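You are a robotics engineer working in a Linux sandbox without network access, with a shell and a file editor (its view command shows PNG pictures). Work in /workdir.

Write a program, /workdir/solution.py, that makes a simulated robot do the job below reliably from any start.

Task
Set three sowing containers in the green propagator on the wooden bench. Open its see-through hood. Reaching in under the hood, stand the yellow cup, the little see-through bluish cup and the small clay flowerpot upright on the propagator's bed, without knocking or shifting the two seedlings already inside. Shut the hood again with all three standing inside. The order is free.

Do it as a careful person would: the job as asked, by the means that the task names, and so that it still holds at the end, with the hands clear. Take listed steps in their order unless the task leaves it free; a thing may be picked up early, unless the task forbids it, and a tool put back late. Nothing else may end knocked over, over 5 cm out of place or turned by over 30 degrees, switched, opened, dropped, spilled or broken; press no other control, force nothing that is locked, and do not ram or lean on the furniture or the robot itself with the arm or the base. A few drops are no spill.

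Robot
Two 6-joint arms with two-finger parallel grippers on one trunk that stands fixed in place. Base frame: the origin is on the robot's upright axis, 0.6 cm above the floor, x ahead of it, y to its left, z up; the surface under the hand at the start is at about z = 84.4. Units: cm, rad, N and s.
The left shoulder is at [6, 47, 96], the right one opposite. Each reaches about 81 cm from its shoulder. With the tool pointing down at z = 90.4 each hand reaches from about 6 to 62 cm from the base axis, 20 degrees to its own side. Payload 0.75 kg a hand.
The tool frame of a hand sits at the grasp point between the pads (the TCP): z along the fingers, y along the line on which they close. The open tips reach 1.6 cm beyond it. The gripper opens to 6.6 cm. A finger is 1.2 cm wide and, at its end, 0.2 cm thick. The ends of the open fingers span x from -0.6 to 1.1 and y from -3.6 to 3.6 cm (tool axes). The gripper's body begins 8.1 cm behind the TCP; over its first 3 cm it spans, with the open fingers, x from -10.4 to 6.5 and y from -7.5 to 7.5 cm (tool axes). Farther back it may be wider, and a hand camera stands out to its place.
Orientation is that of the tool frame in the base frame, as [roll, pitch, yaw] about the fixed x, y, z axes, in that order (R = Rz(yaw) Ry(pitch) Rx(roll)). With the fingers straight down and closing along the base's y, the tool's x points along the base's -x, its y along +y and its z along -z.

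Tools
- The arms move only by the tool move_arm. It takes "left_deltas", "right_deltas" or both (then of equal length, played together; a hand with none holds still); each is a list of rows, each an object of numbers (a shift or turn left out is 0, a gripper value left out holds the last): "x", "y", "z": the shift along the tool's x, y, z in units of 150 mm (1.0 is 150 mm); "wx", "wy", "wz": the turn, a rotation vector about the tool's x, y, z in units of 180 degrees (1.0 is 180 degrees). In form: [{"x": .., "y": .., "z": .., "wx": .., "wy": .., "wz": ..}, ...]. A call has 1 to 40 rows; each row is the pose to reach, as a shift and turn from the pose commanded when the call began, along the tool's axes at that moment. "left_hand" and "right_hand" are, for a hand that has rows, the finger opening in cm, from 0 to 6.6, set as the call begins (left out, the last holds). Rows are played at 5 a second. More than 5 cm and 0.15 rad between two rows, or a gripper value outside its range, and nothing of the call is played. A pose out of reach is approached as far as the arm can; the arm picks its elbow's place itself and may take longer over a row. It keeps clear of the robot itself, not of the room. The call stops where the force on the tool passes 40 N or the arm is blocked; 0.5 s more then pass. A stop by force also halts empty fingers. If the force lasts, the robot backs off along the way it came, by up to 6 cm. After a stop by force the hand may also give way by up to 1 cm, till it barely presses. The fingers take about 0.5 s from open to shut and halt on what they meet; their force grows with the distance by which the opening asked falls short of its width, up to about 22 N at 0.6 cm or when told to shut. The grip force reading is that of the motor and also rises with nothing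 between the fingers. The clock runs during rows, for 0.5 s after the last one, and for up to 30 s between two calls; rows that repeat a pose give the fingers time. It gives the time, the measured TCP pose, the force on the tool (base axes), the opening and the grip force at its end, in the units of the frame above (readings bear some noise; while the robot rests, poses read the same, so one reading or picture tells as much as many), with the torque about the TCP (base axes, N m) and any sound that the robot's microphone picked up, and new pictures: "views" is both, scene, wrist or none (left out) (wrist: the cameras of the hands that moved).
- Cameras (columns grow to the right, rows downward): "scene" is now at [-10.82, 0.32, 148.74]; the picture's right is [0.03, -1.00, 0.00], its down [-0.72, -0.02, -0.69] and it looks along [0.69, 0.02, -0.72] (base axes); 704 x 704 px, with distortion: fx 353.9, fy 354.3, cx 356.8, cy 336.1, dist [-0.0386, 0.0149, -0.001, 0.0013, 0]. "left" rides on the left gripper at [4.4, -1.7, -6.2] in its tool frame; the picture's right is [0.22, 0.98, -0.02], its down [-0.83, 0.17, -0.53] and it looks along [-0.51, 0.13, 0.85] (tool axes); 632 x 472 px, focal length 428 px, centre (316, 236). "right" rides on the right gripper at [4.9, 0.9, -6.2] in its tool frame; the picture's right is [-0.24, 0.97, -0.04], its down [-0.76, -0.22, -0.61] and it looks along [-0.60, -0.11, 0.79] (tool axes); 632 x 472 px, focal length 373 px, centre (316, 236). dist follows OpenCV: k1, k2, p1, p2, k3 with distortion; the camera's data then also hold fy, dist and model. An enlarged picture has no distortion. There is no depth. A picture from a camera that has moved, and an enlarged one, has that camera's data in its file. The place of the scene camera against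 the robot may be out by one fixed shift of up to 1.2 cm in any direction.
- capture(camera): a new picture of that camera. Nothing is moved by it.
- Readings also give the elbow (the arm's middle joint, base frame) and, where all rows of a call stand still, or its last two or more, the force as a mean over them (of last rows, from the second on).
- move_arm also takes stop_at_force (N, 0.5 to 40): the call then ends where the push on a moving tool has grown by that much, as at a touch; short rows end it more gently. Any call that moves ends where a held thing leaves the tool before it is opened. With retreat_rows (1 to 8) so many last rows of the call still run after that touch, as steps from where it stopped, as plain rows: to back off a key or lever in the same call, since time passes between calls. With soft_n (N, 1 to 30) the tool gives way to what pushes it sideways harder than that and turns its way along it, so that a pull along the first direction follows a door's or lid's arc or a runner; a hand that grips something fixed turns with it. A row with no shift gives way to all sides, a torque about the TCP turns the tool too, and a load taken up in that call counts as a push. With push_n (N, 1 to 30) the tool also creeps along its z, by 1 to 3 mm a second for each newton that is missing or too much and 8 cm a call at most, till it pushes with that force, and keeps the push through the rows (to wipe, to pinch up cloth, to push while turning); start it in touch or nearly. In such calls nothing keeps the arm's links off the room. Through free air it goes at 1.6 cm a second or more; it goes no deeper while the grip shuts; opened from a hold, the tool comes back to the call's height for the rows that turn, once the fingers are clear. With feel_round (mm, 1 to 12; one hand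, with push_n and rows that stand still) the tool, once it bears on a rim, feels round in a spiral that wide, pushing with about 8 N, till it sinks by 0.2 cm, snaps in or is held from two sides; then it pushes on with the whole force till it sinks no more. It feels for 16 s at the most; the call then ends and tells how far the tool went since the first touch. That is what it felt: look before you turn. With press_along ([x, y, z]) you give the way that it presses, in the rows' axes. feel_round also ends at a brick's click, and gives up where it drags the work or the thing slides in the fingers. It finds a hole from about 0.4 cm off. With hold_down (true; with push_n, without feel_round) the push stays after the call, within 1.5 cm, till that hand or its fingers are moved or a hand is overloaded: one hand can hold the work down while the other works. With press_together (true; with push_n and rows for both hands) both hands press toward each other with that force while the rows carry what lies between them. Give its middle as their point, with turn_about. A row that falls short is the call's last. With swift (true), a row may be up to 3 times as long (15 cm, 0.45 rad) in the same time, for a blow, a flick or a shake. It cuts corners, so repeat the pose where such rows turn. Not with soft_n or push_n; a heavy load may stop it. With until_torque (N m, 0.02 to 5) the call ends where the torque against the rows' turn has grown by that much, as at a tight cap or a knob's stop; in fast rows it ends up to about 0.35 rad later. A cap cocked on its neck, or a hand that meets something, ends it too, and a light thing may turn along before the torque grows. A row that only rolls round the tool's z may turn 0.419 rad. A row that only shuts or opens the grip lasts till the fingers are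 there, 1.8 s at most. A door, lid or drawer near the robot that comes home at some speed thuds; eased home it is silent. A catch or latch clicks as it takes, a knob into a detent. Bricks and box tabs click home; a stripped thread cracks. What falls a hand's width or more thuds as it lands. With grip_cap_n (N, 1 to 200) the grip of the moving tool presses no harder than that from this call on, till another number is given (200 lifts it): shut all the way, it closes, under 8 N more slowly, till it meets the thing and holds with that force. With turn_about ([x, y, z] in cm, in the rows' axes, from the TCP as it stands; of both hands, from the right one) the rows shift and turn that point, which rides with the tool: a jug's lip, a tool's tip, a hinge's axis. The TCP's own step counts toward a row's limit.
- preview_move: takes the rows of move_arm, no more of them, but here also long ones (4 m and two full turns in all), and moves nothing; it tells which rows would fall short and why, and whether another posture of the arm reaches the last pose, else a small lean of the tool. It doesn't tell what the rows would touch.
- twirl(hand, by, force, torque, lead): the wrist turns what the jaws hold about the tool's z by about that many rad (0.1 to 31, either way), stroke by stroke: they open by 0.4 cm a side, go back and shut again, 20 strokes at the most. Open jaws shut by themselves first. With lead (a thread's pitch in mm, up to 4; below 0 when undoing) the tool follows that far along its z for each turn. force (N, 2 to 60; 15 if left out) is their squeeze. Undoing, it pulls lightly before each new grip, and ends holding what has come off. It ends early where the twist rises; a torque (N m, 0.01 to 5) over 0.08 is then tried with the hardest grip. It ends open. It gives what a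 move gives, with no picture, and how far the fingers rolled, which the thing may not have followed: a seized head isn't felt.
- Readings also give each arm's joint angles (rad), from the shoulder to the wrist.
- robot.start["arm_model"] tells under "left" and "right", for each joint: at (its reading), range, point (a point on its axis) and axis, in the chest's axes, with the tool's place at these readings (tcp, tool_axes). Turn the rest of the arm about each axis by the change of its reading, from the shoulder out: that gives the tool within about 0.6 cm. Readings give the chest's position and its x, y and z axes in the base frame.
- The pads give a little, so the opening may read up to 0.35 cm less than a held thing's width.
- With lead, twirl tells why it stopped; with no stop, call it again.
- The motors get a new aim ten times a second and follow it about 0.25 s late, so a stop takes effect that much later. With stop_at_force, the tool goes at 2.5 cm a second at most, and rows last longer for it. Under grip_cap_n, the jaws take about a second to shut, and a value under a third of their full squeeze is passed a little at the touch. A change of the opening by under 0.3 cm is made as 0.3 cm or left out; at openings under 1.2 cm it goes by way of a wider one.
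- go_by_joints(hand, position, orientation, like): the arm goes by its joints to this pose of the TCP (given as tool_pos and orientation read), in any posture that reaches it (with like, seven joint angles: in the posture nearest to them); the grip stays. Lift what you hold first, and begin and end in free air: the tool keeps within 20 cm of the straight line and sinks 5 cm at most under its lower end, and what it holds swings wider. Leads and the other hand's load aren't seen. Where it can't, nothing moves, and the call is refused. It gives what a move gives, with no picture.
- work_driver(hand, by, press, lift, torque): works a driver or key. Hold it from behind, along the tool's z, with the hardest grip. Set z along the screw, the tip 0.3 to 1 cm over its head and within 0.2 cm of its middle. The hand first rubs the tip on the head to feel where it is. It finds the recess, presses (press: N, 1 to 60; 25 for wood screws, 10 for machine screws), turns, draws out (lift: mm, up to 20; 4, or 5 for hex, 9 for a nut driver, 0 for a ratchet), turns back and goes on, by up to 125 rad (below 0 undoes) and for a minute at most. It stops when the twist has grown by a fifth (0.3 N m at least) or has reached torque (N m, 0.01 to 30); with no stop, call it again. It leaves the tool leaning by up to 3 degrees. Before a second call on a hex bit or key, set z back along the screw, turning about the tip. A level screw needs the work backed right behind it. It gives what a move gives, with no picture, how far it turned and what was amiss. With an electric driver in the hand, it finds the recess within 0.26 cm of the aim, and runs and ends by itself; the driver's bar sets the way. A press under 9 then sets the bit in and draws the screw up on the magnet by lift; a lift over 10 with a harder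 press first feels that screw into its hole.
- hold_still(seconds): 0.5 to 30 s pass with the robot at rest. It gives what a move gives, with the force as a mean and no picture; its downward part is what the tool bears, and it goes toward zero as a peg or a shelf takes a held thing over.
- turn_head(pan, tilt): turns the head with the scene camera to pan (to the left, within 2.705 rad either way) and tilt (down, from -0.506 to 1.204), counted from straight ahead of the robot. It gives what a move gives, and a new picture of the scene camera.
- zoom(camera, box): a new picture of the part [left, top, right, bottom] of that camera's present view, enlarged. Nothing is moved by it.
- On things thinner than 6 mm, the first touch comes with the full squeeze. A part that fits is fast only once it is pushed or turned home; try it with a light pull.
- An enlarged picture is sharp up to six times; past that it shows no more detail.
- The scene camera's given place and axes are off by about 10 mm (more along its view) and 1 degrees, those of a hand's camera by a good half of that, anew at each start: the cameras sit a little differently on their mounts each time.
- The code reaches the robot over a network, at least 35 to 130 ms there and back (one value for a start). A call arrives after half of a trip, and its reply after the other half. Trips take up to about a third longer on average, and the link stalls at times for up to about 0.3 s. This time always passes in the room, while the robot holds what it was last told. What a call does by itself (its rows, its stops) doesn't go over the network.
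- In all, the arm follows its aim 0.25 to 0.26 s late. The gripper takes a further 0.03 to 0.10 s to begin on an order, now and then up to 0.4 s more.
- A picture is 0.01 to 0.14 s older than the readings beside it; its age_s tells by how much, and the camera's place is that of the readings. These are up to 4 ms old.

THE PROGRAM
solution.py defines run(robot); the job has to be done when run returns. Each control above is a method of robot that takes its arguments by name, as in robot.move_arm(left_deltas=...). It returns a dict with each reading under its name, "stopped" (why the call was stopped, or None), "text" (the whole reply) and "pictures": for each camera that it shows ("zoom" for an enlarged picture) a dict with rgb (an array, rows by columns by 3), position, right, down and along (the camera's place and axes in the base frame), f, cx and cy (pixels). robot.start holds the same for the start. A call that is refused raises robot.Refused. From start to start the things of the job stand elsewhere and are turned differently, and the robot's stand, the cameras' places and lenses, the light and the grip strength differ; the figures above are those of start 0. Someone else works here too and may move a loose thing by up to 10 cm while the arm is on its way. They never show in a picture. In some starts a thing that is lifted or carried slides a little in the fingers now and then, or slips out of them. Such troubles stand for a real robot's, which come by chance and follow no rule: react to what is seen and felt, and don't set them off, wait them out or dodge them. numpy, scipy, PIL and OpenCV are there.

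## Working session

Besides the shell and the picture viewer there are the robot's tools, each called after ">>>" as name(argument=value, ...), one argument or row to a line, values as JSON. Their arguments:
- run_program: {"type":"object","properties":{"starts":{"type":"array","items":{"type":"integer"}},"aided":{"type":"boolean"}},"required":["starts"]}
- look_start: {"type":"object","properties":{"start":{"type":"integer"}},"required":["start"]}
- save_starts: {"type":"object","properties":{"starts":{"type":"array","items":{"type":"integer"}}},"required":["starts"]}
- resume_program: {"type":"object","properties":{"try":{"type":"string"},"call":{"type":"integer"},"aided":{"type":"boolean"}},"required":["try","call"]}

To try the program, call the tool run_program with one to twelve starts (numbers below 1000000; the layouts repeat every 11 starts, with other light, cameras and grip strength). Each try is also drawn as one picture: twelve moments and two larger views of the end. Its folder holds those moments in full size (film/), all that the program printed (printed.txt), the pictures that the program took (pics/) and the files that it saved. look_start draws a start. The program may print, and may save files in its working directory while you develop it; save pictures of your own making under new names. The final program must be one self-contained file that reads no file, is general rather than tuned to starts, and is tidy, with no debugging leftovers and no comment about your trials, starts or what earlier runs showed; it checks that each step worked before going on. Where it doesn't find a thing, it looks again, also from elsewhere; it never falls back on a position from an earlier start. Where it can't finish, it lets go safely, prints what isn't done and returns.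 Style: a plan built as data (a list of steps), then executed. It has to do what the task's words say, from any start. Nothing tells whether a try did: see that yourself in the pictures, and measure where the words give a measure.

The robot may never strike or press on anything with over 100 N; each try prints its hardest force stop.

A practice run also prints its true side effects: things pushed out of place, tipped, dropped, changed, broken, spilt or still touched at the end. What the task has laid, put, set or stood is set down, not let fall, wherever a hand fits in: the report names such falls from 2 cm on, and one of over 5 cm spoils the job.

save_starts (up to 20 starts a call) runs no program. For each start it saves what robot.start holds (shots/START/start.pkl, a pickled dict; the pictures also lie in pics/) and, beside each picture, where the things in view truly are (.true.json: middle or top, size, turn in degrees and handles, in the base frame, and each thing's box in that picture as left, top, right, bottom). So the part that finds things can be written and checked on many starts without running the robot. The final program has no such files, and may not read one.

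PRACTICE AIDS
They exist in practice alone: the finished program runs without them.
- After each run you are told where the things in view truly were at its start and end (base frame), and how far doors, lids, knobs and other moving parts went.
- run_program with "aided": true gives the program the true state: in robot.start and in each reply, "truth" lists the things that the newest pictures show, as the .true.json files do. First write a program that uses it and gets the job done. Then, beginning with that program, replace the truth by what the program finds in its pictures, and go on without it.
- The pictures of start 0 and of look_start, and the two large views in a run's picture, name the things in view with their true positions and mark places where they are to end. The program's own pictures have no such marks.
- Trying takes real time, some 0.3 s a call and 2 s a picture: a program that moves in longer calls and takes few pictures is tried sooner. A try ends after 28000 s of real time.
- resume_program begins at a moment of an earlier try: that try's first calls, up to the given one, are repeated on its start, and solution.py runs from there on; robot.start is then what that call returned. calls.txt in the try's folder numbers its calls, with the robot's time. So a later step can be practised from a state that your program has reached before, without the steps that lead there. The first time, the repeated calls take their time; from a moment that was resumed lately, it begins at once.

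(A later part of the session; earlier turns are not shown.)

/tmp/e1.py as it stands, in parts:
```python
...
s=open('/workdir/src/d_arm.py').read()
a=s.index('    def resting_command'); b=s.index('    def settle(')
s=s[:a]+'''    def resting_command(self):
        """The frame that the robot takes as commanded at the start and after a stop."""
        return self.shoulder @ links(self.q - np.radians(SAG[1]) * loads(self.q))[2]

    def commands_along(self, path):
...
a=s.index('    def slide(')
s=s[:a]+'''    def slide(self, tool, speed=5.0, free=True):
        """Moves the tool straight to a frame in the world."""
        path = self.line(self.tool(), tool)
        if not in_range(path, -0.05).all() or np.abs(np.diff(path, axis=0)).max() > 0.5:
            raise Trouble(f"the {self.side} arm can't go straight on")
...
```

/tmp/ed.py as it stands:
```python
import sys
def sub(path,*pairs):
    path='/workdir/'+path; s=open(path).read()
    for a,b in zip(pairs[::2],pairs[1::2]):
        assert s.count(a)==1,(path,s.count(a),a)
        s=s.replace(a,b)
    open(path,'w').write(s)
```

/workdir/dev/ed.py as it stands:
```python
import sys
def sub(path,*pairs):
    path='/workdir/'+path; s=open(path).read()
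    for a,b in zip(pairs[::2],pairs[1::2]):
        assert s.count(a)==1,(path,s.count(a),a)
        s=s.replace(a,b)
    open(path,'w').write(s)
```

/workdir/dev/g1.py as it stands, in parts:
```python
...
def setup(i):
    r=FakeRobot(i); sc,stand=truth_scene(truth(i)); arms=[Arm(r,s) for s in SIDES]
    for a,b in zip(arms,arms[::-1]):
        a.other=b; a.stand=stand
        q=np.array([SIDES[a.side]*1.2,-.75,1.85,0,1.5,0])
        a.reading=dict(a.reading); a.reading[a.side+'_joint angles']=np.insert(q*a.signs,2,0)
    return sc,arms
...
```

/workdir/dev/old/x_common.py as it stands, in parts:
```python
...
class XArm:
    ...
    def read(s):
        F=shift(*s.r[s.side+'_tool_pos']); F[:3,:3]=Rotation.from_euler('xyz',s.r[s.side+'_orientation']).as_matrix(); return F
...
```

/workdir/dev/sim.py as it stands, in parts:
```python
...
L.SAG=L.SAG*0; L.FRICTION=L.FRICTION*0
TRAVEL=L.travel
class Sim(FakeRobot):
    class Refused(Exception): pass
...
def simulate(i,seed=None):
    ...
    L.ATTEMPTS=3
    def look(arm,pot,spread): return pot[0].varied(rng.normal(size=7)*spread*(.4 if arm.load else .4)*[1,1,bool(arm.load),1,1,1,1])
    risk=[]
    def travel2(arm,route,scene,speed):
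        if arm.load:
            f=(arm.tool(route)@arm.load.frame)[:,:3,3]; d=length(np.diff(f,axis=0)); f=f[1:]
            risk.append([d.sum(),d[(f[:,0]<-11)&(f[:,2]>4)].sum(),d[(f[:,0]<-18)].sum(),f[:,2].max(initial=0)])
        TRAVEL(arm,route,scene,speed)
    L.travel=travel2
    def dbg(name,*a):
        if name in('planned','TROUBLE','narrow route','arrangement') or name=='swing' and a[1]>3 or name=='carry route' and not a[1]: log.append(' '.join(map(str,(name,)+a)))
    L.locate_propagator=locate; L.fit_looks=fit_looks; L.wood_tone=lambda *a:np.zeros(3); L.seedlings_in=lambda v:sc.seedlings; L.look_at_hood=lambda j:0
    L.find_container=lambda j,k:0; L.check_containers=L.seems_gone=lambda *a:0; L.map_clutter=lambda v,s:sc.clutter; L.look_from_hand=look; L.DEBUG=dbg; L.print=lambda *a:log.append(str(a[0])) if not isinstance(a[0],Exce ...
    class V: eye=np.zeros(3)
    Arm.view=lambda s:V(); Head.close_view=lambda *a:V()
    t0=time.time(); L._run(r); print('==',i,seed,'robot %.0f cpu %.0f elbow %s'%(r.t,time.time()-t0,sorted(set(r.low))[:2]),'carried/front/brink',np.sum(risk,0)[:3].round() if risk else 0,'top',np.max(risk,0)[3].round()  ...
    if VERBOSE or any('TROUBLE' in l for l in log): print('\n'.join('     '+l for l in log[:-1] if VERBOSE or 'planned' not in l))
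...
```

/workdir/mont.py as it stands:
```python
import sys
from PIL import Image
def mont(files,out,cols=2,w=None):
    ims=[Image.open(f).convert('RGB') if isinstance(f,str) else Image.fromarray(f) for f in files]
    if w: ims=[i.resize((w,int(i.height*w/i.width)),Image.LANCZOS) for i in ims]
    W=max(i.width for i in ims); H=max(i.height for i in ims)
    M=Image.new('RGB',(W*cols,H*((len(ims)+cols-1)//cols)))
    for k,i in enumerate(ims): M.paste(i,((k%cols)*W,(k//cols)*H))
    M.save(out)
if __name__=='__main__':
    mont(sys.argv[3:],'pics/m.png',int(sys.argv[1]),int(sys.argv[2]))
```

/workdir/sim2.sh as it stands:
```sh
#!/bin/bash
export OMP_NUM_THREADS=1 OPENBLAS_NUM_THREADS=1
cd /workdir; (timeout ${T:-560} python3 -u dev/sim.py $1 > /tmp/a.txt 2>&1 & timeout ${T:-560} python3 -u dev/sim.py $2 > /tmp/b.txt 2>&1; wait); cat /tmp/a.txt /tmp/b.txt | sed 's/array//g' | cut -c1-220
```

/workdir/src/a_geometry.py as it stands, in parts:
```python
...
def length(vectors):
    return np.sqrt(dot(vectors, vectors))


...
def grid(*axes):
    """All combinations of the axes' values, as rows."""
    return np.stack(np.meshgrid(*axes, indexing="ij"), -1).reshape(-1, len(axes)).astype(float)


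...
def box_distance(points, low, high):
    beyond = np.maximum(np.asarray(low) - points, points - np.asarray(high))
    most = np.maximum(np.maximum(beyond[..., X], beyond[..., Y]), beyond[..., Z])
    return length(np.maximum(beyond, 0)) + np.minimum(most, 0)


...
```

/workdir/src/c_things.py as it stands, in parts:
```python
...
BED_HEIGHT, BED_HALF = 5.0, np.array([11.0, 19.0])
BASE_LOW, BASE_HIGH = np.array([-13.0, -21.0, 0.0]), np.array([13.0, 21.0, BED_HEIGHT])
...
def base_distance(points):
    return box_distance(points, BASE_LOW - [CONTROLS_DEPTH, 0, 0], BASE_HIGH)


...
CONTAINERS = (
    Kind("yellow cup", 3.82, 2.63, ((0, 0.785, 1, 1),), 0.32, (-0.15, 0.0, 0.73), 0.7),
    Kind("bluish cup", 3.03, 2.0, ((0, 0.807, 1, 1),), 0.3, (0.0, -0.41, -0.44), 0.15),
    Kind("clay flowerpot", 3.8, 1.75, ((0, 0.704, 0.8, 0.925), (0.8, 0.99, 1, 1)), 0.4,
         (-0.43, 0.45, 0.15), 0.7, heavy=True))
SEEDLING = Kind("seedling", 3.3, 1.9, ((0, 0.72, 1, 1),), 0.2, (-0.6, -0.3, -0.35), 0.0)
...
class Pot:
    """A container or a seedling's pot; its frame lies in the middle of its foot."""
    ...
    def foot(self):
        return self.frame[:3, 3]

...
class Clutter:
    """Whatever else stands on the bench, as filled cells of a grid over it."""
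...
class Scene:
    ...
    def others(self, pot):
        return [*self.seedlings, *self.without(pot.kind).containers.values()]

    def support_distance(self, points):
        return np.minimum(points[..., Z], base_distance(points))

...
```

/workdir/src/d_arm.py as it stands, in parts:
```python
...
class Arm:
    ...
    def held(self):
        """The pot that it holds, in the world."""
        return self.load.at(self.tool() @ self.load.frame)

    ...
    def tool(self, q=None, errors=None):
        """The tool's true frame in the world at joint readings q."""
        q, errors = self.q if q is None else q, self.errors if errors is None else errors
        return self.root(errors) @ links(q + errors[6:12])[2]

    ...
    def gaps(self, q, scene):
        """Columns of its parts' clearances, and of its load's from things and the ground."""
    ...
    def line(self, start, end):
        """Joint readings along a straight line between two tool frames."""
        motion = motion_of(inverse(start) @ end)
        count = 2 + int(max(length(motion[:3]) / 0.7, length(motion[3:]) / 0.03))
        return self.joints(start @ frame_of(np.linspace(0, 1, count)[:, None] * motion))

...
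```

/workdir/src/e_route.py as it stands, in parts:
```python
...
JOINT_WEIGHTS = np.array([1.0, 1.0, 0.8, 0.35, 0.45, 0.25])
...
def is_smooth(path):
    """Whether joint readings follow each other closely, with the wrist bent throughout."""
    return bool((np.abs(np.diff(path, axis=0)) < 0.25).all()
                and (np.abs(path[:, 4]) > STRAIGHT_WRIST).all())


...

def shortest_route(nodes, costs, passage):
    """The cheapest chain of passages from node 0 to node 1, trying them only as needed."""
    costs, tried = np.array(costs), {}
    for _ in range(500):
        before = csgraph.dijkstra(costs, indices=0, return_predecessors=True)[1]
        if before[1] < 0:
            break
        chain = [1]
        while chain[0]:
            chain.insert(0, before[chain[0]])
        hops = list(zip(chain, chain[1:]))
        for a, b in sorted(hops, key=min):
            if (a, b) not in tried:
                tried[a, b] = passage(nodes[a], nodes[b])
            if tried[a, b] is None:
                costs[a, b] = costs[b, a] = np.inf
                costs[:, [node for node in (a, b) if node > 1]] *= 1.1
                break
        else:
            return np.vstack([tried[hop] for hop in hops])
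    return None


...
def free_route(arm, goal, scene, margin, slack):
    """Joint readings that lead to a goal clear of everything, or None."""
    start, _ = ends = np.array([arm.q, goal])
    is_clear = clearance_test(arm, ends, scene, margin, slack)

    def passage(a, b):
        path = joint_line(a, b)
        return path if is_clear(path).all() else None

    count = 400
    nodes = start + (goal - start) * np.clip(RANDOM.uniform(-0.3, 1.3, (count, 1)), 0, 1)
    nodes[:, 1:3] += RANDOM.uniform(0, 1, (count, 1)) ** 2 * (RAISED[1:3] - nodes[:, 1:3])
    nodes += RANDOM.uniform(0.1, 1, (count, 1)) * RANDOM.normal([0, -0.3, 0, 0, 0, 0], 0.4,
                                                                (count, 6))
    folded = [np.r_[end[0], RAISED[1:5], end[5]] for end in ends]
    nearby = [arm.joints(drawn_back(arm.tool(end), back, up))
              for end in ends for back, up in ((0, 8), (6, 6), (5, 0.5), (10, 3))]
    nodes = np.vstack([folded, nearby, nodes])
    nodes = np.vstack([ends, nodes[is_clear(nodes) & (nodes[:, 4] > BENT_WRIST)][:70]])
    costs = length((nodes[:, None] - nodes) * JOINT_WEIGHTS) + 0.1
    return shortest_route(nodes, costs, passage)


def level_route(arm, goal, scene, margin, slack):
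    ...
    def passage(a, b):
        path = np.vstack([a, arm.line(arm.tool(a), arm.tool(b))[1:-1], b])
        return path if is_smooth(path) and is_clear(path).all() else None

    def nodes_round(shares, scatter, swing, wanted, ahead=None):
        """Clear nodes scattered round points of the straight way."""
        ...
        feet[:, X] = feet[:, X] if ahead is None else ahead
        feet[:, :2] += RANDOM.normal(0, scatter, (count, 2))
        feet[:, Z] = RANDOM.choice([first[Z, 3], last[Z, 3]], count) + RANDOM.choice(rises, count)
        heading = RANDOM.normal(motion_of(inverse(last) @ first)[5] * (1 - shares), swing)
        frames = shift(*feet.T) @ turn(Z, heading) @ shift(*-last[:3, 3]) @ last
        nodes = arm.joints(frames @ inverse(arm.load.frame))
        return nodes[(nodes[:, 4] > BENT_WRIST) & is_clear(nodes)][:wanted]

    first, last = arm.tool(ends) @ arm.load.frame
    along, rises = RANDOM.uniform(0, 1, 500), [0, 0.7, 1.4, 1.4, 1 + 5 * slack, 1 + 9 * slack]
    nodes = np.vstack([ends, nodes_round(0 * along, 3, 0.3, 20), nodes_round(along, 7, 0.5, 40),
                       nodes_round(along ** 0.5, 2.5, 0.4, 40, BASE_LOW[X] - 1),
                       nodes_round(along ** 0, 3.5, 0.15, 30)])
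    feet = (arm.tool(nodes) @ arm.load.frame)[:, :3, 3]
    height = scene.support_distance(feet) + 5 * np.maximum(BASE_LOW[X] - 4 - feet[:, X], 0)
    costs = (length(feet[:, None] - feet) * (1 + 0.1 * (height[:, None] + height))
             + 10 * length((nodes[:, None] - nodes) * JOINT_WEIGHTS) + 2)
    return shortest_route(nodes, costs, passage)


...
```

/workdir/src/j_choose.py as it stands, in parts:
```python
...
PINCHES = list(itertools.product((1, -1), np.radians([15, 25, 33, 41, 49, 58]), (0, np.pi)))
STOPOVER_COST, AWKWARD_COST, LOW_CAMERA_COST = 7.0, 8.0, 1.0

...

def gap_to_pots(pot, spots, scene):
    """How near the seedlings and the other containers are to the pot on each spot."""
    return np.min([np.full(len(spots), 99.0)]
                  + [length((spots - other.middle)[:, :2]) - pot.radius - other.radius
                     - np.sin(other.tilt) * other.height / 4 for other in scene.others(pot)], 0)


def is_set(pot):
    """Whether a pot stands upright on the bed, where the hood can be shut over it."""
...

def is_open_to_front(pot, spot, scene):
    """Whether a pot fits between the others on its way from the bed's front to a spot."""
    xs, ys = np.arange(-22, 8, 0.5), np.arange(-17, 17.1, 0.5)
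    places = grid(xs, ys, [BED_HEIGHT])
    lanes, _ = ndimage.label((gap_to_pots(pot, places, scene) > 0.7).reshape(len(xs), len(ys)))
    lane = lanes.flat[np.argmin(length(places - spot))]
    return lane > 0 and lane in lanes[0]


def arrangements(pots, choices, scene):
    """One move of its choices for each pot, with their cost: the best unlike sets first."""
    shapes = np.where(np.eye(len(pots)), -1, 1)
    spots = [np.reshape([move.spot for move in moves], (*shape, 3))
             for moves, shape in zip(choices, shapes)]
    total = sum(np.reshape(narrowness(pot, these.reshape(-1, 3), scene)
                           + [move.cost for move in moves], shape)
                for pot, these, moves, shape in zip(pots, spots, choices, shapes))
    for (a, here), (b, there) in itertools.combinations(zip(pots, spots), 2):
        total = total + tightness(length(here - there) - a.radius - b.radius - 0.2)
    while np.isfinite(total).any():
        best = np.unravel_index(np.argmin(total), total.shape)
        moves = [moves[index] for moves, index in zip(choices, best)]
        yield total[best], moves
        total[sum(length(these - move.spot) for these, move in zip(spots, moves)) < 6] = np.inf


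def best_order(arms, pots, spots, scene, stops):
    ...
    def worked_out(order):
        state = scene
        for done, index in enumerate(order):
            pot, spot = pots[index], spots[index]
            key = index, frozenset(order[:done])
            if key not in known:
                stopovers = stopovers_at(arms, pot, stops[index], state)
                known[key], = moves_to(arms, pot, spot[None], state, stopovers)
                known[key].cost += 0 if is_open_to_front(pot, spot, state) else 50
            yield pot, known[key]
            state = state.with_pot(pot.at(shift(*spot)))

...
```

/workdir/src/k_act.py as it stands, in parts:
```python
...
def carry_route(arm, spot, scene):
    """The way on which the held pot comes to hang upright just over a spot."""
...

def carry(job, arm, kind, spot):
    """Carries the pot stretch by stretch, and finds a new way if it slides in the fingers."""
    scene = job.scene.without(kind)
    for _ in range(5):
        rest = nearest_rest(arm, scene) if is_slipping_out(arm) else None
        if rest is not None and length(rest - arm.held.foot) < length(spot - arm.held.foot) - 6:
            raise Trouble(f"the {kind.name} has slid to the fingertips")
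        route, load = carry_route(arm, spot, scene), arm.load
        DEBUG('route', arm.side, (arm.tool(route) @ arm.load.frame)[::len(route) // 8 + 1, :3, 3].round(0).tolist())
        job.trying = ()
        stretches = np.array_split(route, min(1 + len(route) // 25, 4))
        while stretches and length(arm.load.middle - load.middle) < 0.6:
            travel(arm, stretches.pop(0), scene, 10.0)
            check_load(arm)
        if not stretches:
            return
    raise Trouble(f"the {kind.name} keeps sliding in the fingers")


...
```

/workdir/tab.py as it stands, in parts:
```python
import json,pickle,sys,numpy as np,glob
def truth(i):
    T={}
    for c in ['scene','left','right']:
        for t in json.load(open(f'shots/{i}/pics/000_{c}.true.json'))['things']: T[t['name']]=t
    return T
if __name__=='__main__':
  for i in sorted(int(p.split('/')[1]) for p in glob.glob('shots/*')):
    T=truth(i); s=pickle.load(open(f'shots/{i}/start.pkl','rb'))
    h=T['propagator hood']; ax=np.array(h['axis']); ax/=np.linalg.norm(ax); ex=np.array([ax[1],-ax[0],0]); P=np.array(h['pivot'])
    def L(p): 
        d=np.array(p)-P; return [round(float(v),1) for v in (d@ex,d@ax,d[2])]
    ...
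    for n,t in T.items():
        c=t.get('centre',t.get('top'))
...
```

```bash
cd /workdir && python3 - <<'E'
import sys; sys.path.insert(0,'dev')
from ed import sub
sub('src/e_route.py','''def shortest_route(''','''def exposure(feet):
    """How badly a pot would fare if it slipped out here: by its fall and the bench's edge."""
    over_bed = (np.abs(feet[..., :2]) < BED_HALF).all(-1)
    fall = np.maximum(feet[..., Z] - BED_HEIGHT * over_bed, 1)
    return (fall * np.interp(feet[..., X], [-13, -7], [4, 1])
            + 10 * np.maximum(BASE_LOW[X] - 4 - feet[..., X], 0))


def shortest_route(''',
'''    costs = length((nodes[:, None] - nodes) * JOINT_WEIGHTS) + 0.1
    return''','''    costs = length((nodes[:, None] - nodes) * JOINT_WEIGHTS) + 0.1
    if arm.load:
        costs *= 1 + 0.2 * exposure((arm.tool(nodes) @ arm.load.frame)[:, :3, 3])
    return''',
'''nodes_round(along, 7, 0.5, 40),
                       nodes_round(along ** 0.5, 2.5, 0.4, 40, BASE_LOW[X] - 1),
''','''nodes_round(along, 7, 0.5, 50),
                       nodes_round(along ** 0.5, 1.5, 0.4, 50, 2 - BED_HALF[X]),
                       nodes_round(along ** 0.5, 2.5, 0.4, 40, BASE_LOW[X] - 1),
''',
'''    height = scene.support_distance(feet) + 5 * np.maximum(BASE_LOW[X] - 4 - feet[:, X], 0)
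    costs = (length(feet[:, None] - feet) * (1 + 0.1 * (height[:, None] + height))
''','''    risk = np.mean([exposure(feet + share * (feet[:, None] - feet))
                    for share in np.linspace(0, 1, 15)], 0)
    costs = (length(feet[:, None] - feet) * (1 + 0.4 * risk)
''')
sub('src/k_act.py','''        stretches = np.array_split(route, min(1 + len(route) // 25, 4))
''','''        stretches = stretches_of(arm, route)
''','''def carry(job''','''def stretches_of(arm, route):
    """A route, cut where the hold is to be checked: now and then, and before exposed parts."""
    safe = exposure((arm.tool(route) @ arm.load.frame)[:, :3, 3]) < 8
    cuts = [0]
    for index in range(len(route) - 10):
        if safe[index] and index - cuts[-1] > (25 if safe[index + 1] else 10):
            cuts.append(index)
    return np.split(route, cuts[1:])


def carry(job''')
E
./sim2.sh "0 1 2 3" "5 6 7 8 9 10"
```

```text
== 0 None robot 446 cpu 311 elbow [0.71, 0.89] carried/front/brink [88.  3.  0.] top 7.0 Not done: the yellow cup isn't standing on the bed; the blui
     arrangement 41.0 40.8
     carry route 0.1 False
     carry route 0.1 False
     carry route 0.1 False
     carry route 0.5 False
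     carry route 0.5 False
     carry route 0.5 False
     carry route 1 False
     carry route 1 False
     carry route 1 False
     Couldn't carry it to the bed: there is no way to its place for the clay flowerpot.
     TROUBLE Couldn't carry it to the bed: there is no way to its place for the clay flowerpot. 
     arrangement 32.3 41.9
     arrangement 34.9 35.3
     carry route 0.1 False
     carry route 0.1 False
     carry route 0.1 False
     carry route 0.5 False
     carry route 0.5 False
     carry route 0.5 False
     carry route 1 False
     carry route 1 False
     carry route 1 False
     Couldn't carry it to the bed: there is no way to its place for the clay flowerpot.
     TROUBLE Couldn't carry it to the bed: there is no way to its place for the clay flowerpot. 
     arrangement 32.5 45.8
     arrangement 34.3 34.0
     carry route 0.1 False
     carry route 0.1 False
     carry route 0.1 False
     carry route 0.5 False
     carry route 0.5 False
     carry route 0.5 False
     carry route 0.1 False
     carry route 0.1 False
     carry route 0.1 False
     carry route 0.5 False
     carry route 0.5 False
     carry route 0.5 False
     carry route 1 False
     carry route 1 False
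     carry route 1 False
     Couldn't carry it to the bed: there is no way to its place for the bluish cup.
     TROUBLE Couldn't carry it to the bed: there is no way to its place for the bluish cup. 
== 1 None robot 324 cpu 120 elbow [0.94, 1.0] carried/front/brink [145.   0.   0.] top 9.0 All three stand under the shut hood.
== 5 None robot 378 cpu 114 elbow [0.98, 1.0] carried/front/brink [149.   1.   0.] top 8.0 All three stand under the shut hood.
== 6 None robot 379 cpu 71 elbow [0.72, 0.9] carried/front/brink [152.  17.   0.] top 8.0 All three stand under the shut hood.
== 7 None robot 370 cpu 87 elbow [0.99, 1.04] carried/front/brink [151.   9.   0.] top 8.0 All three stand under the shut hood.
== 8 None robot 416 cpu 228 elbow [0.82, 0.88] carried/front/brink [136.   9.   0.] top 16.0 All three stand under the shut hood.
     arrangement 24.4 24.0
     carry route 0.1 False
     carry route 0.1 False
     carry route 0.1 False
     carry route 0.5 False
     carry route 0.5 False
     carry route 0.5 False
     carry route 1 False
     carry route 1 False
     carry route 1 False
     Couldn't carry it to the bed: there is no way to its place for the bluish cup.
     TROUBLE Couldn't carry it to the bed: there is no way to its place for the bluish cup. 
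     arrangement 15.4 15.3
     carry route 0.1 False
     carry route 0.1 False
     carry route 0.1 False
     carry route 0.5 False
     carry route 0.5 False
     carry route 0.5 False
     carry route 1 False
     carry route 1 False
     carry route 1 False
     Couldn't carry it to the bed: there is no way to its place for the bluish cup.
     TROUBLE Couldn't carry it to the bed: there is no way to its place for the bluish cup. 
     arrangement 14.5 14.4
     carry route 0.1 False
     carry route 0.1 False
     carry route 0.1 False
     carry route 0.5 False
     carry route 0.5 False
     carry route 0.5 False
     carry route 1 False
```

```bash
cd /workdir && python3 - <<'E'
import sys; sys.path.insert(0,'dev')
from ed import sub
sub('src/j_choose.py','''def gap_to_pots(pot, spots, scene):
    """How near the seedlings and the other containers are to the pot on each spot."""
    return np.min([np.full(len(spots), 99.0)]
                  + [length((spots - other.middle)[:, :2]) - pot.radius - other.radius
                     - np.sin(other.tilt) * other.height / 4 for other in scene.others(pot)], 0)


''','')
open('src/c_things.py','a').write('''def gap_to_pots(pot, spots, scene):
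    """How near the seedlings and the other containers are to the pot on each spot."""
    return np.min([length((spots - other.middle)[..., :2]) - pot.radius - other.radius
                   - np.sin(other.tilt) * other.height / 4 for other in scene.others(pot)], 0)


''')
sub('src/e_route.py','''    first, last = arm.tool(ends) @ arm.load.frame
''','''    def hardship(feet):
        """What a centimetre of the way costs at these points."""
        at_base = (feet[..., Z] < BED_HEIGHT + 0.5) & (base_distance(feet) < arm.load.radius)
        at_pot = gap_to_pots(arm.load, feet, scene) < 0.7
        return 1 + 0.4 * exposure(feet) + 100 * (at_base | at_pot)

    first, last = arm.tool(ends) @ arm.load.frame
''','''    risk = np.mean([exposure(feet + share * (feet[:, None] - feet))
                    for share in np.linspace(0, 1, 15)], 0)
    costs = (length(feet[:, None] - feet) * (1 + 0.4 * risk)
''','''    ways = feet[:, None] - feet
    costs = (np.mean([hardship(feet + (k + 0.5) / 16 * ways) for k in range(16)], 0) * length(ways)
''')
sub('dev/sim.py',"    L.travel=travel2\n","""    L.travel=travel2; its=[]
    def short2(nodes,costs,passage):
        its.append(0)
        def p(a,b): its[-1]+=1; return passage(a,b)
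        return SHORT(nodes,costs,p)
    L.shortest_route=short2
""","TRAVEL=L.travel\n","TRAVEL=L.travel; SHORT=L.shortest_route\n","'top',","sorted(its)[-4:],'top',")
E
tail -c 700 src/c_things.py | head -12; ./sim2.sh "0 1 2 3" "5 6 7 8 9 10"
```

```text
        distances += [pot.distance(points) for pot in self.containers.values()]
        for pot in self.seedlings:
            leaves = place(pot.frame, [0, 0, pot.height + 1.5])
            distances += [pot.distance(points) - 0.5, length(points - leaves) - 2.5]
        if self.clutter:
            distances.append(self.clutter.distance(points) - 1.5)
        return np.min(distances, 0)


def gap_to_pots(pot, spots, scene):
    """How near the seedlings and the other containers are to the pot on each spot."""
    return np.min([length((spots - other.middle)[..., :2]) - pot.radius - other.radius
== 0 None robot 437 cpu 84 elbow [1.01, 1.08] carried/front/brink [188.  53.   3.] [252, 261, 300, 325] top 9.0 All three stand under the shut hood.
== 1 None robot 292 cpu 109 elbow [1.01, 1.08] carried/front/brink [142.   0.   0.] [195, 345, 376, 412] top 8.0 All three stand under the shut hood.
== 2 None robot 370 cpu 89 elbow [0.96, 1.06] carried/front/brink [161.  64.   0.] [351, 383, 477, 571] top 8.0 All three stand under the shut hood.
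== 3 None robot 334 cpu 67 elbow [0.59, 0.71] carried/front/brink [175.  54.   6.] [132, 134, 286, 380] top 8.0 All three stand under the shut hood.
== 5 None robot 388 cpu 102 elbow [0.95, 0.96] carried/front/brink [156.   0.   0.] [514, 559, 560, 563] top 8.0 All three stand under the shut hood.
== 6 None robot 374 cpu 57 elbow [0.71, 0.83] carried/front/brink [155.  12.   0.] [466, 566, 585, 596] top 8.0 All three stand under the shut hood.
== 7 None robot 370 cpu 75 elbow [1.02, 1.03] carried/front/brink [149.   6.   0.] [179, 185, 197, 201] top 8.0 All three stand under the shut hood.
== 8 None robot 347 cpu 68 elbow [0.84, 0.94] carried/front/brink [130.  42.   0.] [340, 432, 526, 573] top 8.0 All three stand under the shut hood.
== 9 None robot 361 cpu 68 elbow [0.62, 0.72] carried/front/brink [150.  18.   0.] [117, 125, 125, 167] top 8.0 All three stand under the shut hood.
== 10 None robot 297 cpu 63 elbow [1.01, 1.1] carried/front/brink [132.  10.   0.] [109, 147, 211, 228] top 9.0 All three stand under the shut hood.
```

```bash
cd /workdir && cat > dev/r1.py <<'E'
# records the carry situations of the kinematic sim, for route experiments
from sim import *
import sim
out=[]
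CR=L.carry_route
def cr(arm,spot,scene):
    P=lambda p:(CONTAINERS.index(p.kind) if p.kind!=SEEDLING else 3,p.frame,p.radius,p.height)
    out.append(dict(i=CUR,side=arm.side,q=arm.q,oq=arm.other.q,load=P(arm.load),spot=spot,hood=scene.hood_angle,pots=[P(p) for p in scene.containers.values()],filled=scene.clutter.filled))
    return CR(arm,spot,scene)
L.carry_route=cr
for CUR in map(int,sys.argv[2:]): simulate(CUR)
pickle.dump(out,open('dev/carries%s.pkl'%sys.argv[1],'wb'))
E
export OMP_NUM_THREADS=1 OPENBLAS_NUM_THREADS=1; (timeout 570 python3 dev/r1.py a 0 1 2 3 4 > /tmp/a.txt 2>&1 & timeout 570 python3 dev/r1.py b 5 6 7 8 9 10 >/tmp/b.txt 2>&1; wait); cat /tmp/a.txt /tmp/b.txt | cut -c1-150; ls dev/carries*; cat dev/g1.py dev/load.py | head -50
```

```text
== 0 None robot 434 cpu 92 elbow [0.99, 1.08] carried/front/brink [194.  50.   1.] [261, 300, 300, 404] top 8.0 All three stand under the shut hood.
== 1 None robot 292 cpu 135 elbow [1.03, 1.22] carried/front/brink [141.   0.   0.] [212, 445, 585, 598] top 8.0 All three stand under the shut hood.
== 2 None robot 363 cpu 102 elbow [0.97, 1.04] carried/front/brink [158.  67.   2.] [307, 362, 493, 563] top 8.0 All three stand under the shut hood.
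== 3 None robot 337 cpu 68 elbow [0.76, 0.81] carried/front/brink [175.  45.   0.] [104, 110, 140, 149] top 8.0 All three stand under the shut hood.
== 4 None robot 304 cpu 127 elbow [0.78, 1.1] carried/front/brink [179.  22.   0.] [632, 640, 646, 654] top 10.0 All three stand under the shut hood.
== 5 None robot 388 cpu 120 elbow [0.96, 1.0] carried/front/brink [158.   0.   0.] [514, 559, 560, 563] top 8.0 All three stand under the shut hood.
== 6 None robot 375 cpu 67 elbow [0.72, 0.88] carried/front/brink [155.  12.   0.] [466, 566, 585, 596] top 8.0 All three stand under the shut hood.
== 7 None robot 358 cpu 88 elbow [0.96, 1.02] carried/front/brink [150.   4.   0.] [188, 191, 195, 282] top 8.0 All three stand under the shut hood.
== 8 None robot 330 cpu 69 elbow [0.88, 0.95] carried/front/brink [128.  43.   0.] [384, 472, 536, 582] top 9.0 All three stand under the shut hood.
== 9 None robot 348 cpu 76 elbow [0.73, 0.83] carried/front/brink [157.  16.   0.] [138, 144, 182, 192] top 9.0 All three stand under the shut hood.
== 10 None robot 295 cpu 73 elbow [1.05, 1.07] carried/front/brink [135.   9.   0.] [97, 100, 167, 176] top 9.0 All three stand under the shut hood.
dev/carriesa.pkl
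dev/carriesb.pkl
from load import *
from tab import truth
class FakeRobot:
    def __init__(s,i): s.start=pickle.load(open(f'/workdir/shots/{i}/start.pkl','rb'))
def setup(i):
    r=FakeRobot(i); sc,stand=truth_scene(truth(i)); arms=[Arm(r,s) for s in SIDES]
    for a,b in zip(arms,arms[::-1]):
        a.other=b; a.stand=stand
        q=np.array([SIDES[a.side]*1.2,-.75,1.85,0,1.5,0])
        a.reading=dict(a.reading); a.reading[a.side+'_joint angles']=np.insert(q*a.signs,2,0)
    return sc,arms
DOWN=np.diag([-1.,1,-1,1])
def pinch(pot,side,lean,flip):
    r_in=pot.radius-pot.kind.wall; w=.55; al=.3
    depth=min((1.2*r_in-2*w*np.cos(lean))/np.tan(lean+al)-w*np.sin(lean),2.0)
    ahead=(depth+w*np.sin(lean))*np.tan(lean+al)/2
    z0,r0,z1,r1=pot.kind.profile[-1]; taper=np.arctan2((r1-r0)*pot.radius,(z1-z0)*pot.height)
    return shift(0,side*(pot.radius-pot.kind.wall/2),pot.height)@turn(X,-side*taper)@shift(ahead,0,-depth)@turn(Y,-lean)@DOWN@turn(Z,flip*np.pi)@shift(-.25,0,-1.6)
if __name__=='__main__':
  for i in range(11):
    sc,arms=setup(i); sc=replace(sc,hood_angle=HOOD_OPEN); print('== layout',i,[p.foot[:2] for p in sc.seedlings])
    for k in CONTAINERS:
        pot=sc.containers[k]
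        xs,ys=np.meshgrid(np.arange(-7,4,1.5),np.arange(-15,15.1,2.)); S=np.c_[xs.ravel(),ys.ravel(),0*xs.ravel()+5]
        ring=S[:,None]+pot.rings(count=16)
        ok=np.min([hood_distance(ring,a) for a in np.linspace(0,HOOD_OPEN,25)],0).min(1)>.7
        for p in sc.seedlings: ok&=length(S-p.foot)>pot.radius+p.radius+1.2
        S=S[ok]
        for arm in arms:
            line=[]; t0=time.time()
            for lean in (20,30,40,50,60):
                best=(-9,); bp=bl=-9
                for side in (1,-1):
                  for flip in (0,1):
                    G=pinch(pot,side,np.radians(lean),flip); H=np.radians(np.arange(-180,180,15.))
                    for bend in (1,-1):
                        q=arm.joints(pot.frame@turn(Z,H)@G,bend); c=arm.clearance(q,sc.without(k),3.0); c[~(np.abs(q[:,4])>.3)]=-9
                        H2=np.radians(np.arange(-105,106,15.))
                        F=(shift(*S.T)[:,None]@turn(Z,H2)@G).reshape(-1,4,4); q2=arm.joints(F,bend); c2=arm.clearance(q2,sc.without(*CONTAINERS),2.5); c2[~(np.abs(q2[:,4])>.3)]=-9
                        bp=max(bp,c.max()); bl=max(bl,c2.max())
                        n=(c2.reshape(len(S),-1).max(1)>1.5).sum() if c.max()>1 else -1
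                        if n>best[0]: best=(n,side,flip,bend)
                line.append('%d: %.1f %.1f n%d'%(lean,bp,bl,best[0])+(' s%d f%d b%d'%best[1:] if best[0]>0 else ''))
            if bp>-9 or bl>-9: print(k.name[:6],pot.foot[:2],arm.side[0],len(S),' | '.join(line),'%.1fs'%(time.time()-t0))
import sys,glob,os
sys.path.insert(0,'/workdir')
for _f in sorted(glob.glob('/workdir/src/*.py'))+['/workdir/dev/x_common.py']:
    exec(compile(open(_f).read(),_f,'exec'))
from mont import mont
def draw(view,outline,frame=None,im=None,col=(255,0,255),text=None):
```

```bash
cd /workdir && cat > dev/r2.py <<'E'
import load as L
from g1 import *
import collections
C=[c for s in 'ab' for c in pickle.load(open('dev/carries%s.pkl'%s,'rb'))]
SHORT=L.shortest_route; CT=L.clearance_test
def f(k):
    c=C[k]; sc,arms=setup(c['i']); a=[a for a in arms if a.side==c['side']][0]
    P=lambda p:Pot((CONTAINERS+(SEEDLING,))[p[0]],*p[1:])
    for b,q in ((a,c['q']),(a.other,c['oq'])): b.reading[b.side+'_joint angles']=np.insert(q*b.signs,2,0)
    a.load=P(c['load']); a.opening=0
    sc=replace(sc,hood_angle=c['hood'],containers={P(p).kind:P(p) for p in c['pots']},clutter=Clutter(c['filled'],sc.clutter.bare))
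    if length(a.held.foot-c['spot'])<12: return None
    its=[]; why=collections.Counter(); L.RANDOM=np.random.default_rng(k)
    def short2(nodes,costs,passage):
        its.append(0)
        def p(x,y):
            its[-1]+=1; r=passage(x,y)
            if r is None and WHY:
                path=np.vstack([x,a.line(a.tool(x),a.tool(y))[1:-1],y])
                why['kin' if not is_smooth(path) else ['tips','body','load','ground'][a.gaps(path,sc).min(0).argmin()]]+=1
            return r
        return SHORT(nodes,costs,p)
    L.shortest_route=short2; L.DEBUG=lambda *a:0; t0=time.time()
    try: r=L.carry_route(a,c['spot'],sc)
    except Trouble: print(k,c['i'],'NO ROUTE',its,dict(why)); return None
    t=time.time()-t0; ft=(a.tool(r)@a.load.frame)[:,:3,3]; d=length(np.diff(ft,axis=0)); ft=ft[1:]; g=a.gaps(r,sc)
    o=[d.sum(),(d*L.exposure(ft)).sum(),d[(ft[:,0]<-11)&(ft[:,2]>4)].sum(),d[ft[:,0]<-18].sum(),t,len(its),sum(its),g[:,:3].min()]
    if VERB: print(k,c['i'],a.side[0],a.load.kind.name[:4],a.held.foot.round(),c['spot'][:2].round(),np.round(o,1),its,dict(why))
    return o
VERB='-v' in sys.argv; WHY='-w' in sys.argv
if __name__=='__main__':
    from multiprocessing import Pool
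    first=[k for k,c in enumerate(C) if k==0 or length(C[k-1]['spot']-c['spot'])>0 or '-a' in sys.argv]
    with Pool(2) as P: R=np.array([o for o in P.map(f,first,1) if o])
    print(len(R),'len/expo/front/brink/time/searches/passages/gap',R.mean(0).round(2),'max time',R[:,4].max().round(1))
E
export OMP_NUM_THREADS=1 OPENBLAS_NUM_THREADS=1; python3 dev/r2.py -v -w | sed 's/  */ /g'
```

```text
0 0 r clay [ 2. -31. 1.] [-14. -29.] [17.1 48.7 0. 0. 0.4 1. 6. 4.6] [6] {'ground': 3}
2 0 r blui [-12. -46. 1.] [-14. -29.] [ 17.9 100.1 0. 0. 0.4 1. 18. 4.5] [18] {'ground': 11}
3 0 l blui [-14. -29. 2.] [-6. 14.] [ 57.3 1088.9 26.5 2.3 1.2 1. 173. 1.7] [173] {'ground': 15, 'load': 78, 'tips': 3}
5 1 l blui [ -1. -27. 2.] [ 4. -7.] [ 34.8 134.4 0. 0. 5.5 2. 877. 1.5] [652, 225] {'body': 241, 'ground': 332, 'kin': 93}
9 2 r yell [ 2. -49. 2.] [-3. -6.] [ 61.2 786.6 16.3 0. 0.3 1. 20. 1.6] [20] {'ground': 8}
10 2 r clay [ 1. -35. 1.] [-14. -29.] [16.1 50.2 0. 0. 0.3 1. 4. 6.2] [4] {'ground': 2}
11 2 l clay [-14. -29. 1.] [-5. 13.] [ 53.7 1378.5 43.6 0. 0.7 1. 109. 1.9] [109] {'load': 29, 'ground': 24}
13 3 l clay [ 21. -23. 2.] [ -6. -45.] [35.2 75.2 0. 0. 0.6 1. 48. 1.3] [48] {'ground': 37, 'load': 1}
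15 3 l blui [ -1. -24. 1.] [-7. 5.] [ 47.5 953.4 26.8 0. 0.9 1. 127. 1.7] [127] {'ground': 35, 'load': 30, 'body': 1, 'kin': 1}
16 4 l yell [ 9. -40. 1.] [-4. 13.] [ 74.1 825.8 18.8 0. 0.3 1. 23. 1.8] [23] {'ground': 7, 'load': 1}
18 4 l clay [ 31. -26. 2.] [-2. -7.] [ 68.2 295.1 0. 0. 2.6 1. 318. 1.6] [318] {'body': 189, 'ground': 19, 'load': 1, 'kin': 4}
25 6 l blui [-15. -31. 2.] [-7. 16.] [ 61.8 822. 16.2 0. 2.2 1. 346. 1.8] [346] {'body': 2, 'ground': 27, 'load': 166}
31 7 r yell [-14. -59. 1.] [-14. -29.] [ 33.5 177.3 0. 0. 0.5 1. 22. 8.1] [22] {'ground': 16}
33 7 r clay [ 5. -33. 2.] [ -5. -13.] [ 30.4 114.7 0. 0. 0.7 1. 73. 2.1] [73] {'body': 8, 'ground': 30}
36 8 r clay [ 7. -37. 2.] [ -6. -14.] [ 31.9 131.2 0. 0. 0.6 1. 59. 2.1] [59] {'ground': 16, 'body': 14}
37 9 l blui [ 4. -26. 2.] [-6. -5.] [ 35.2 164.8 0. 0. 1.6 1. 230. 1.8] [230] {'body': 74, 'ground': 79}
39 9 r yell [ 7. -59. 2.] [-14. -37.] [30. 89. 0. 0. 0.3 1. 15. 4.5] [15] {'ground': 11}
40 9 l yell [-14. -36. 1.] [ -5. -14.] [ 28.4 177.9 0. 0. 0.5 1. 58. 2.2] [58] {'ground': 23, 'body': 3}
41 10 l blui [-14. -39. 1.] [ 3. -11.] [ 35.1 172.1 0. 0. 0.7 1. 97. 1.5] [97] {'ground': 53, 'body': 7}
45 10 l clay [ 17. -25. 1.] [ -6. -14.] [ 37.2 188.4 0. 0. 1.3 1. 183. 1.7] [183] {'ground': 73, 'body': 35, 'load': 5, 'kin': 1}
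1 0 l clay [-14. -29. 1.] [-2. 6.] [ 61. 1029.7 26.1 0. 1.5 1. 247. 1.5] [247] {'ground': 18, 'load': 119, 'body': 1, 'tips': 4}
4 0 r yell [ -3. -51. 1.] [ -4. -14.] [ 38.5 190.3 0. 0. 0.7 1. 68. 1.8] [68] {'ground': 37, 'body': 9, 'load': 1}
6 1 l yell [ 20. -43. 2.] [-5. -5.] [ 61.8 438.8 0.7 0. 4.1 1. 566. 1.7] [566] {'body': 330, 'tips': 18, 'ground': 17, 'kin': 95}
7 1 l clay [ 32. -25. 2.] [ -6. -14.] [ 52.9 291.1 0. 0. 2.5 1. 355. 0.7] [355] {'body': 143, 'ground': 57, 'load': 19, 'kin': 2}
12 3 l yell [ 17. -34. 1.] [ -5. -14.] [ 44.1 208.7 0. 0. 0.4 1. 37. 2.1] [37] {'ground': 15, 'load': 1}
14 3 l clay [ -6. -45. 2.] [-6. -5.] [ 52.1 916.8 23.7 0.7 2. 1. 266. 2.1] [266] {'ground': 55, 'load': 84, 'body': 17, 'kin': 7}
19 4 l blui [ 1. -26. 1.] [ -7. -14.] [20.9 98.2 0. 0. 0.5 1. 53. 2. ] [53] {'ground': 26, 'body': 2}
21 5 r clay [ 0. -42. 1.] [-14. -33.] [17. 53.3 0. 0. 0.4 1. 25. 3.2] [25] {'ground': 18}
22 5 l clay [-14. -33. 1.] [-4. 12.] [ 52.2 309.2 0. 0. 0.5 1. 38. 1.6] [38] {'ground': 25}
23 5 r blui [-11. -46. 1.] [-6. -4.] [ 44.7 182.8 0. 0. 0.5 1. 43. 2. ] [43] {'ground': 18}
24 5 r yell [ 5. -54. 1.] [ -4. -14.] [ 44.5 200.2 0. 0. 0.8 1. 86. 1.9] [86] {'body': 33, 'ground': 22}
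26 6 r clay [ 12. -49. 2.] [ -2. -33.] [21.5 40. 0. 0. 0.2 1. 4. 5.4] [4] {'ground': 2}
27 6 l clay [ -2. -33. 1.] [-5. -4.] [ 33.7 139.9 0. 0. 0.4 1. 30. 2.5] [30] {'ground': 14, 'body': 1}
28 6 l yell [-16. -57. 2.] [ -5. -14.] [ 51.4 236.2 0. 0. 0.7 1. 69. 2.4] [69] {'ground': 38}
30 7 l blui [-13. -28. 1.] [-7. 14.] [ 48.2 294.3 0. 0. 0.3 1. 19. 1.6] [19] {'ground': 10}
32 7 l yell [-14. -29. 1.] [-5. 4.] [ 38.7 252.5 1.3 0. 0.3 1. 14. 1.7] [14] {'ground': 4, 'load': 1}
34 8 l yell [-13. -41. 1.] [-4. -4.] [ 41.9 559.8 18. 0. 0.4 1. 39. 1.8] [39] {'ground': 15}
35 8 l blui [ -6. -28. 1.] [-7. 16.] [ 58. 1119.6 33.2 0. 2.5 1. 366. 1.7] [366] {'ground': 34, 'load': 176, 'kin': 12, 'body': 2}
38 9 l clay [ 14. -36. 1.] [-4. 5.] [ 65.6 749.8 16.1 0. 1.6 1. 197. 1.8] [197] {'body': 88, 'ground': 35, 'load': 11, 'kin': 5}
42 10 l yell [ 7. -44. 1.] [-3. 7.] [ 66.1 608.4 11.5 0. 1.8 1. 185. 1.1] [185] {'body': 97, 'ground': 31, 'load': 10, 'kin': 6}
40 len/expo/front/brink/time/searches/passages/gap [ 43.03 392.35 6.97 0.08 1.09 1.02 137.82 2.37] max time 5.5
```

```bash
cd /workdir && export OMP_NUM_THREADS=1 OPENBLAS_NUM_THREADS=1; python3 dev/r2.py -a; python3 - <<'E'
import sys; sys.path.insert(0,'dev')
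from ed import sub
sub('src/e_route.py','''    costs, tried = np.array(costs), {}
''','''    costs, tried = np.array(costs), {}
    alike = np.exp(-length((nodes[:, None] - nodes) * JOINT_WEIGHTS) / 0.15)
''','''                costs[:, [node for node in (a, b) if node > 1]] *= 1.1
''','''                costs[:, [node for node in (a, b) if node > 1]] *= 1.1
                costs *= 1 + 0.5 * np.outer(alike[a], alike[b])
''')
E
python3 dev/r2.py -a; python3 - <<'E'
import sys; sys.path.insert(0,'dev')
from ed import sub
sub('src/e_route.py','''        at_base = (feet[..., Z] < BED_HEIGHT + 0.5) & (base_distance(feet) < arm.load.radius)
        at_pot = gap_to_pots(arm.load, feet, scene) < 0.7
        return 1 + 0.4 * exposure(feet) + 100 * (at_base | at_pot)
''','''        to_base = box_distance(feet, BASE_LOW - girth, BASE_HIGH + girth)
        gap = np.minimum(to_base, gap_to_pots(arm.load, feet, scene))
        return 1 + 0.4 * exposure(feet) + 50 * np.maximum(margin - gap, 0)
''','''    first, last = arm.tool(ends) @ arm.load.frame
''','''    first, last = arm.tool(ends) @ arm.load.frame
    girth = arm.load.foot_radius * np.array([1, 1, 0])
''')
E
python3 dev/r2.py -a
```

```text
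45 len/expo/front/brink/time/searches/passages/gap [ 41.23 374.16   6.64   0.07   0.7    1.02 128.2    2.28] max time 3.4
45 len/expo/front/brink/time/searches/passages/gap [ 42.05 381.4    7.1    0.07   0.51   1.02  80.     2.25] max time 2.5
45 len/expo/front/brink/time/searches/passages/gap [ 42.49 357.9    6.4    0.02   0.33   1.02  44.22   2.24] max time 2.8
```

```bash
cd /workdir && python3 - <<'E'
s=open('src/j_choose.py').read()
a=s.index('def is_open_to_front'); b=s.index('def arrangements')
s=s[:a]+'''def entry_cost(pot, spot, scene):
    """What the way between the others to a spot costs: over the bed, round its front, or none."""
    for foremost, cost in ((0.5 - BED_HALF[X], 0), (-22, FRONT_WAY_COST)):
        xs, ys = np.arange(foremost, 8, 0.5), np.arange(-21, 17.1, 0.5)
        places = grid(xs, ys, [BED_HEIGHT])
        lanes, _ = ndimage.label((gap_to_pots(pot, places, scene) > 0.7).reshape(len(xs), len(ys)))
        lane = lanes.flat[np.argmin(length(places - spot))]
        if lane > 0 and lane == lanes[0, 0]:
            return cost
    return NO_WAY_COST


'''+s[b:]
s=s.replace("known[key].cost += 0 if is_open_to_front(pot, spot, state) else 50","known[key].cost += entry_cost(pot, spot, state)")
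s=s.replace("STOPOVER_COST, AWKWARD_COST, LOW_CAMERA_COST = 7.0, 8.0, 1.0","STOPOVER_COST, AWKWARD_COST, LOW_CAMERA_COST, FRONT_WAY_COST, NO_WAY_COST = 7, 8, 1, 3, 50")
open('src/j_choose.py','w').write(s)
E
T=575 ./sim2.sh "-v 0 2 3 4" "-v 6 8 9 10" | grep -v arrangement
```

```text
== 0 None robot 446 cpu 90 elbow [0.96, 1.08] carried/front/brink [195.  46.   0.] [193, 194, 205, 300] top 8.0 All three stand under the shut hood.
     planned clay flowerpot l 15.9 [-1.5  6. ] lean 41 flip 1 via (r 1.0 [-14. -29.] lean 25 flip 1)
     planned bluish cup l 14.3 [-5.8 14.4] lean 33 flip 1 via (r 1.0 [-14. -29.] lean 33 flip 1)
     planned yellow cup r 5.1 [ -4.2 -14.4] lean 49 flip 0
== 2 None robot 390 cpu 109 elbow [0.95, 1.1] carried/front/brink [138.  32.   0.] [302, 389, 397, 411] top 8.0 All three stand under the shut hood.
     planned bluish cup r 2.6 [-6.6 -6. ] lean 33 flip 1
     planned yellow cup l 16.2 [-4.2 13.2] lean 49 flip 0 via (r 0.9 [-14. -29.] lean 33 flip 1)
     planned clay flowerpot r 2.8 [ -4.2 -14.4] lean 41 flip 1
== 3 None robot 327 cpu 71 elbow [0.77, 0.81] carried/front/brink [134.  26.   0.] [38, 45, 68, 72] top 8.0 All three stand under the shut hood.
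     planned bluish cup l 3.3 [-6.6 -6. ] lean 26 flip 1
     planned yellow cup l 5.8 [ -4.2 -14.4] lean 49 flip 1
     planned clay flowerpot l 29.6 [-5.8  3.6] lean 33 flip 1 via (l 17.5 [  2. -29.] lean 58 flip 1)
== 4 None robot 322 cpu 100 elbow [0.75, 0.82] carried/front/brink [167.  30.   0.] [71, 83, 95, 500] top 9.0 All three stand under the shut hood.
     planned yellow cup l 9.3 [-4.2 13.2] lean 49 flip 0
     planned clay flowerpot l 10.0 [-1.5 -7.2] lean 49 flip 1
     planned bluish cup l 2.5 [ -6.6 -14.4] lean 33 flip 1
     narrow route 0.3
== 6 None robot 391 cpu 54 elbow [0.68, 0.74] carried/front/brink [156.   9.   0.] [175, 176, 260, 596] top 8.0 All three stand under the shut hood.
     narrow route 0.3
     planned bluish cup l 2.7 [-6.6 15.6] lean 26 flip 1
     planned clay flowerpot l 9.9 [-5.  -3.6] lean 41 flip 1 via (r 0.9 [ -2. -33.] lean 33 flip 1)
     planned yellow cup l 10.6 [ -5.  -14.4] lean 49 flip 1
== 8 None robot 357 cpu 60 elbow [0.86, 0.96] carried/front/brink [134.  16.   0.] [153, 156, 203, 593] top 8.0 All three stand under the shut hood.
     narrow route 0.3
     planned bluish cup l 3.6 [-6.6 15.6] lean 26 flip 1
     planned yellow cup l 6.6 [-4.2 -3.6] lean 49 flip 1
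     planned clay flowerpot r 3.2 [ -5.8 -14.4] lean 41 flip 1
== 9 None robot 370 cpu 70 elbow [0.69, 0.86] carried/front/brink [155.  17.   0.] [58, 70, 73, 82] top 8.0 All three stand under the shut hood.
     planned bluish cup l 3.0 [-5.8 -4.8] lean 26 flip 1
     planned clay flowerpot l 3.8 [-4.2  4.8] lean 41 flip 1
     planned yellow cup l 12.2 [ -5.  -14.4] lean 41 flip 1 via (r 1.4 [-14. -37.] lean 41 flip 0)
== 10 None robot 286 cpu 69 elbow [0.99, 1.11] carried/front/brink [142.  15.   0.] [55, 55, 82, 708] top 8.0 All three stand under the shut hood.
     planned yellow cup l 11.7 [-3.   7.2] lean 49 flip 0
     planned bluish cup l 24.6 [  3.  -10.8] lean 58 flip 1
     planned clay flowerpot l 6.5 [ -5.8 -14.4] lean 49 flip 1
     carry route 0.1 False
```

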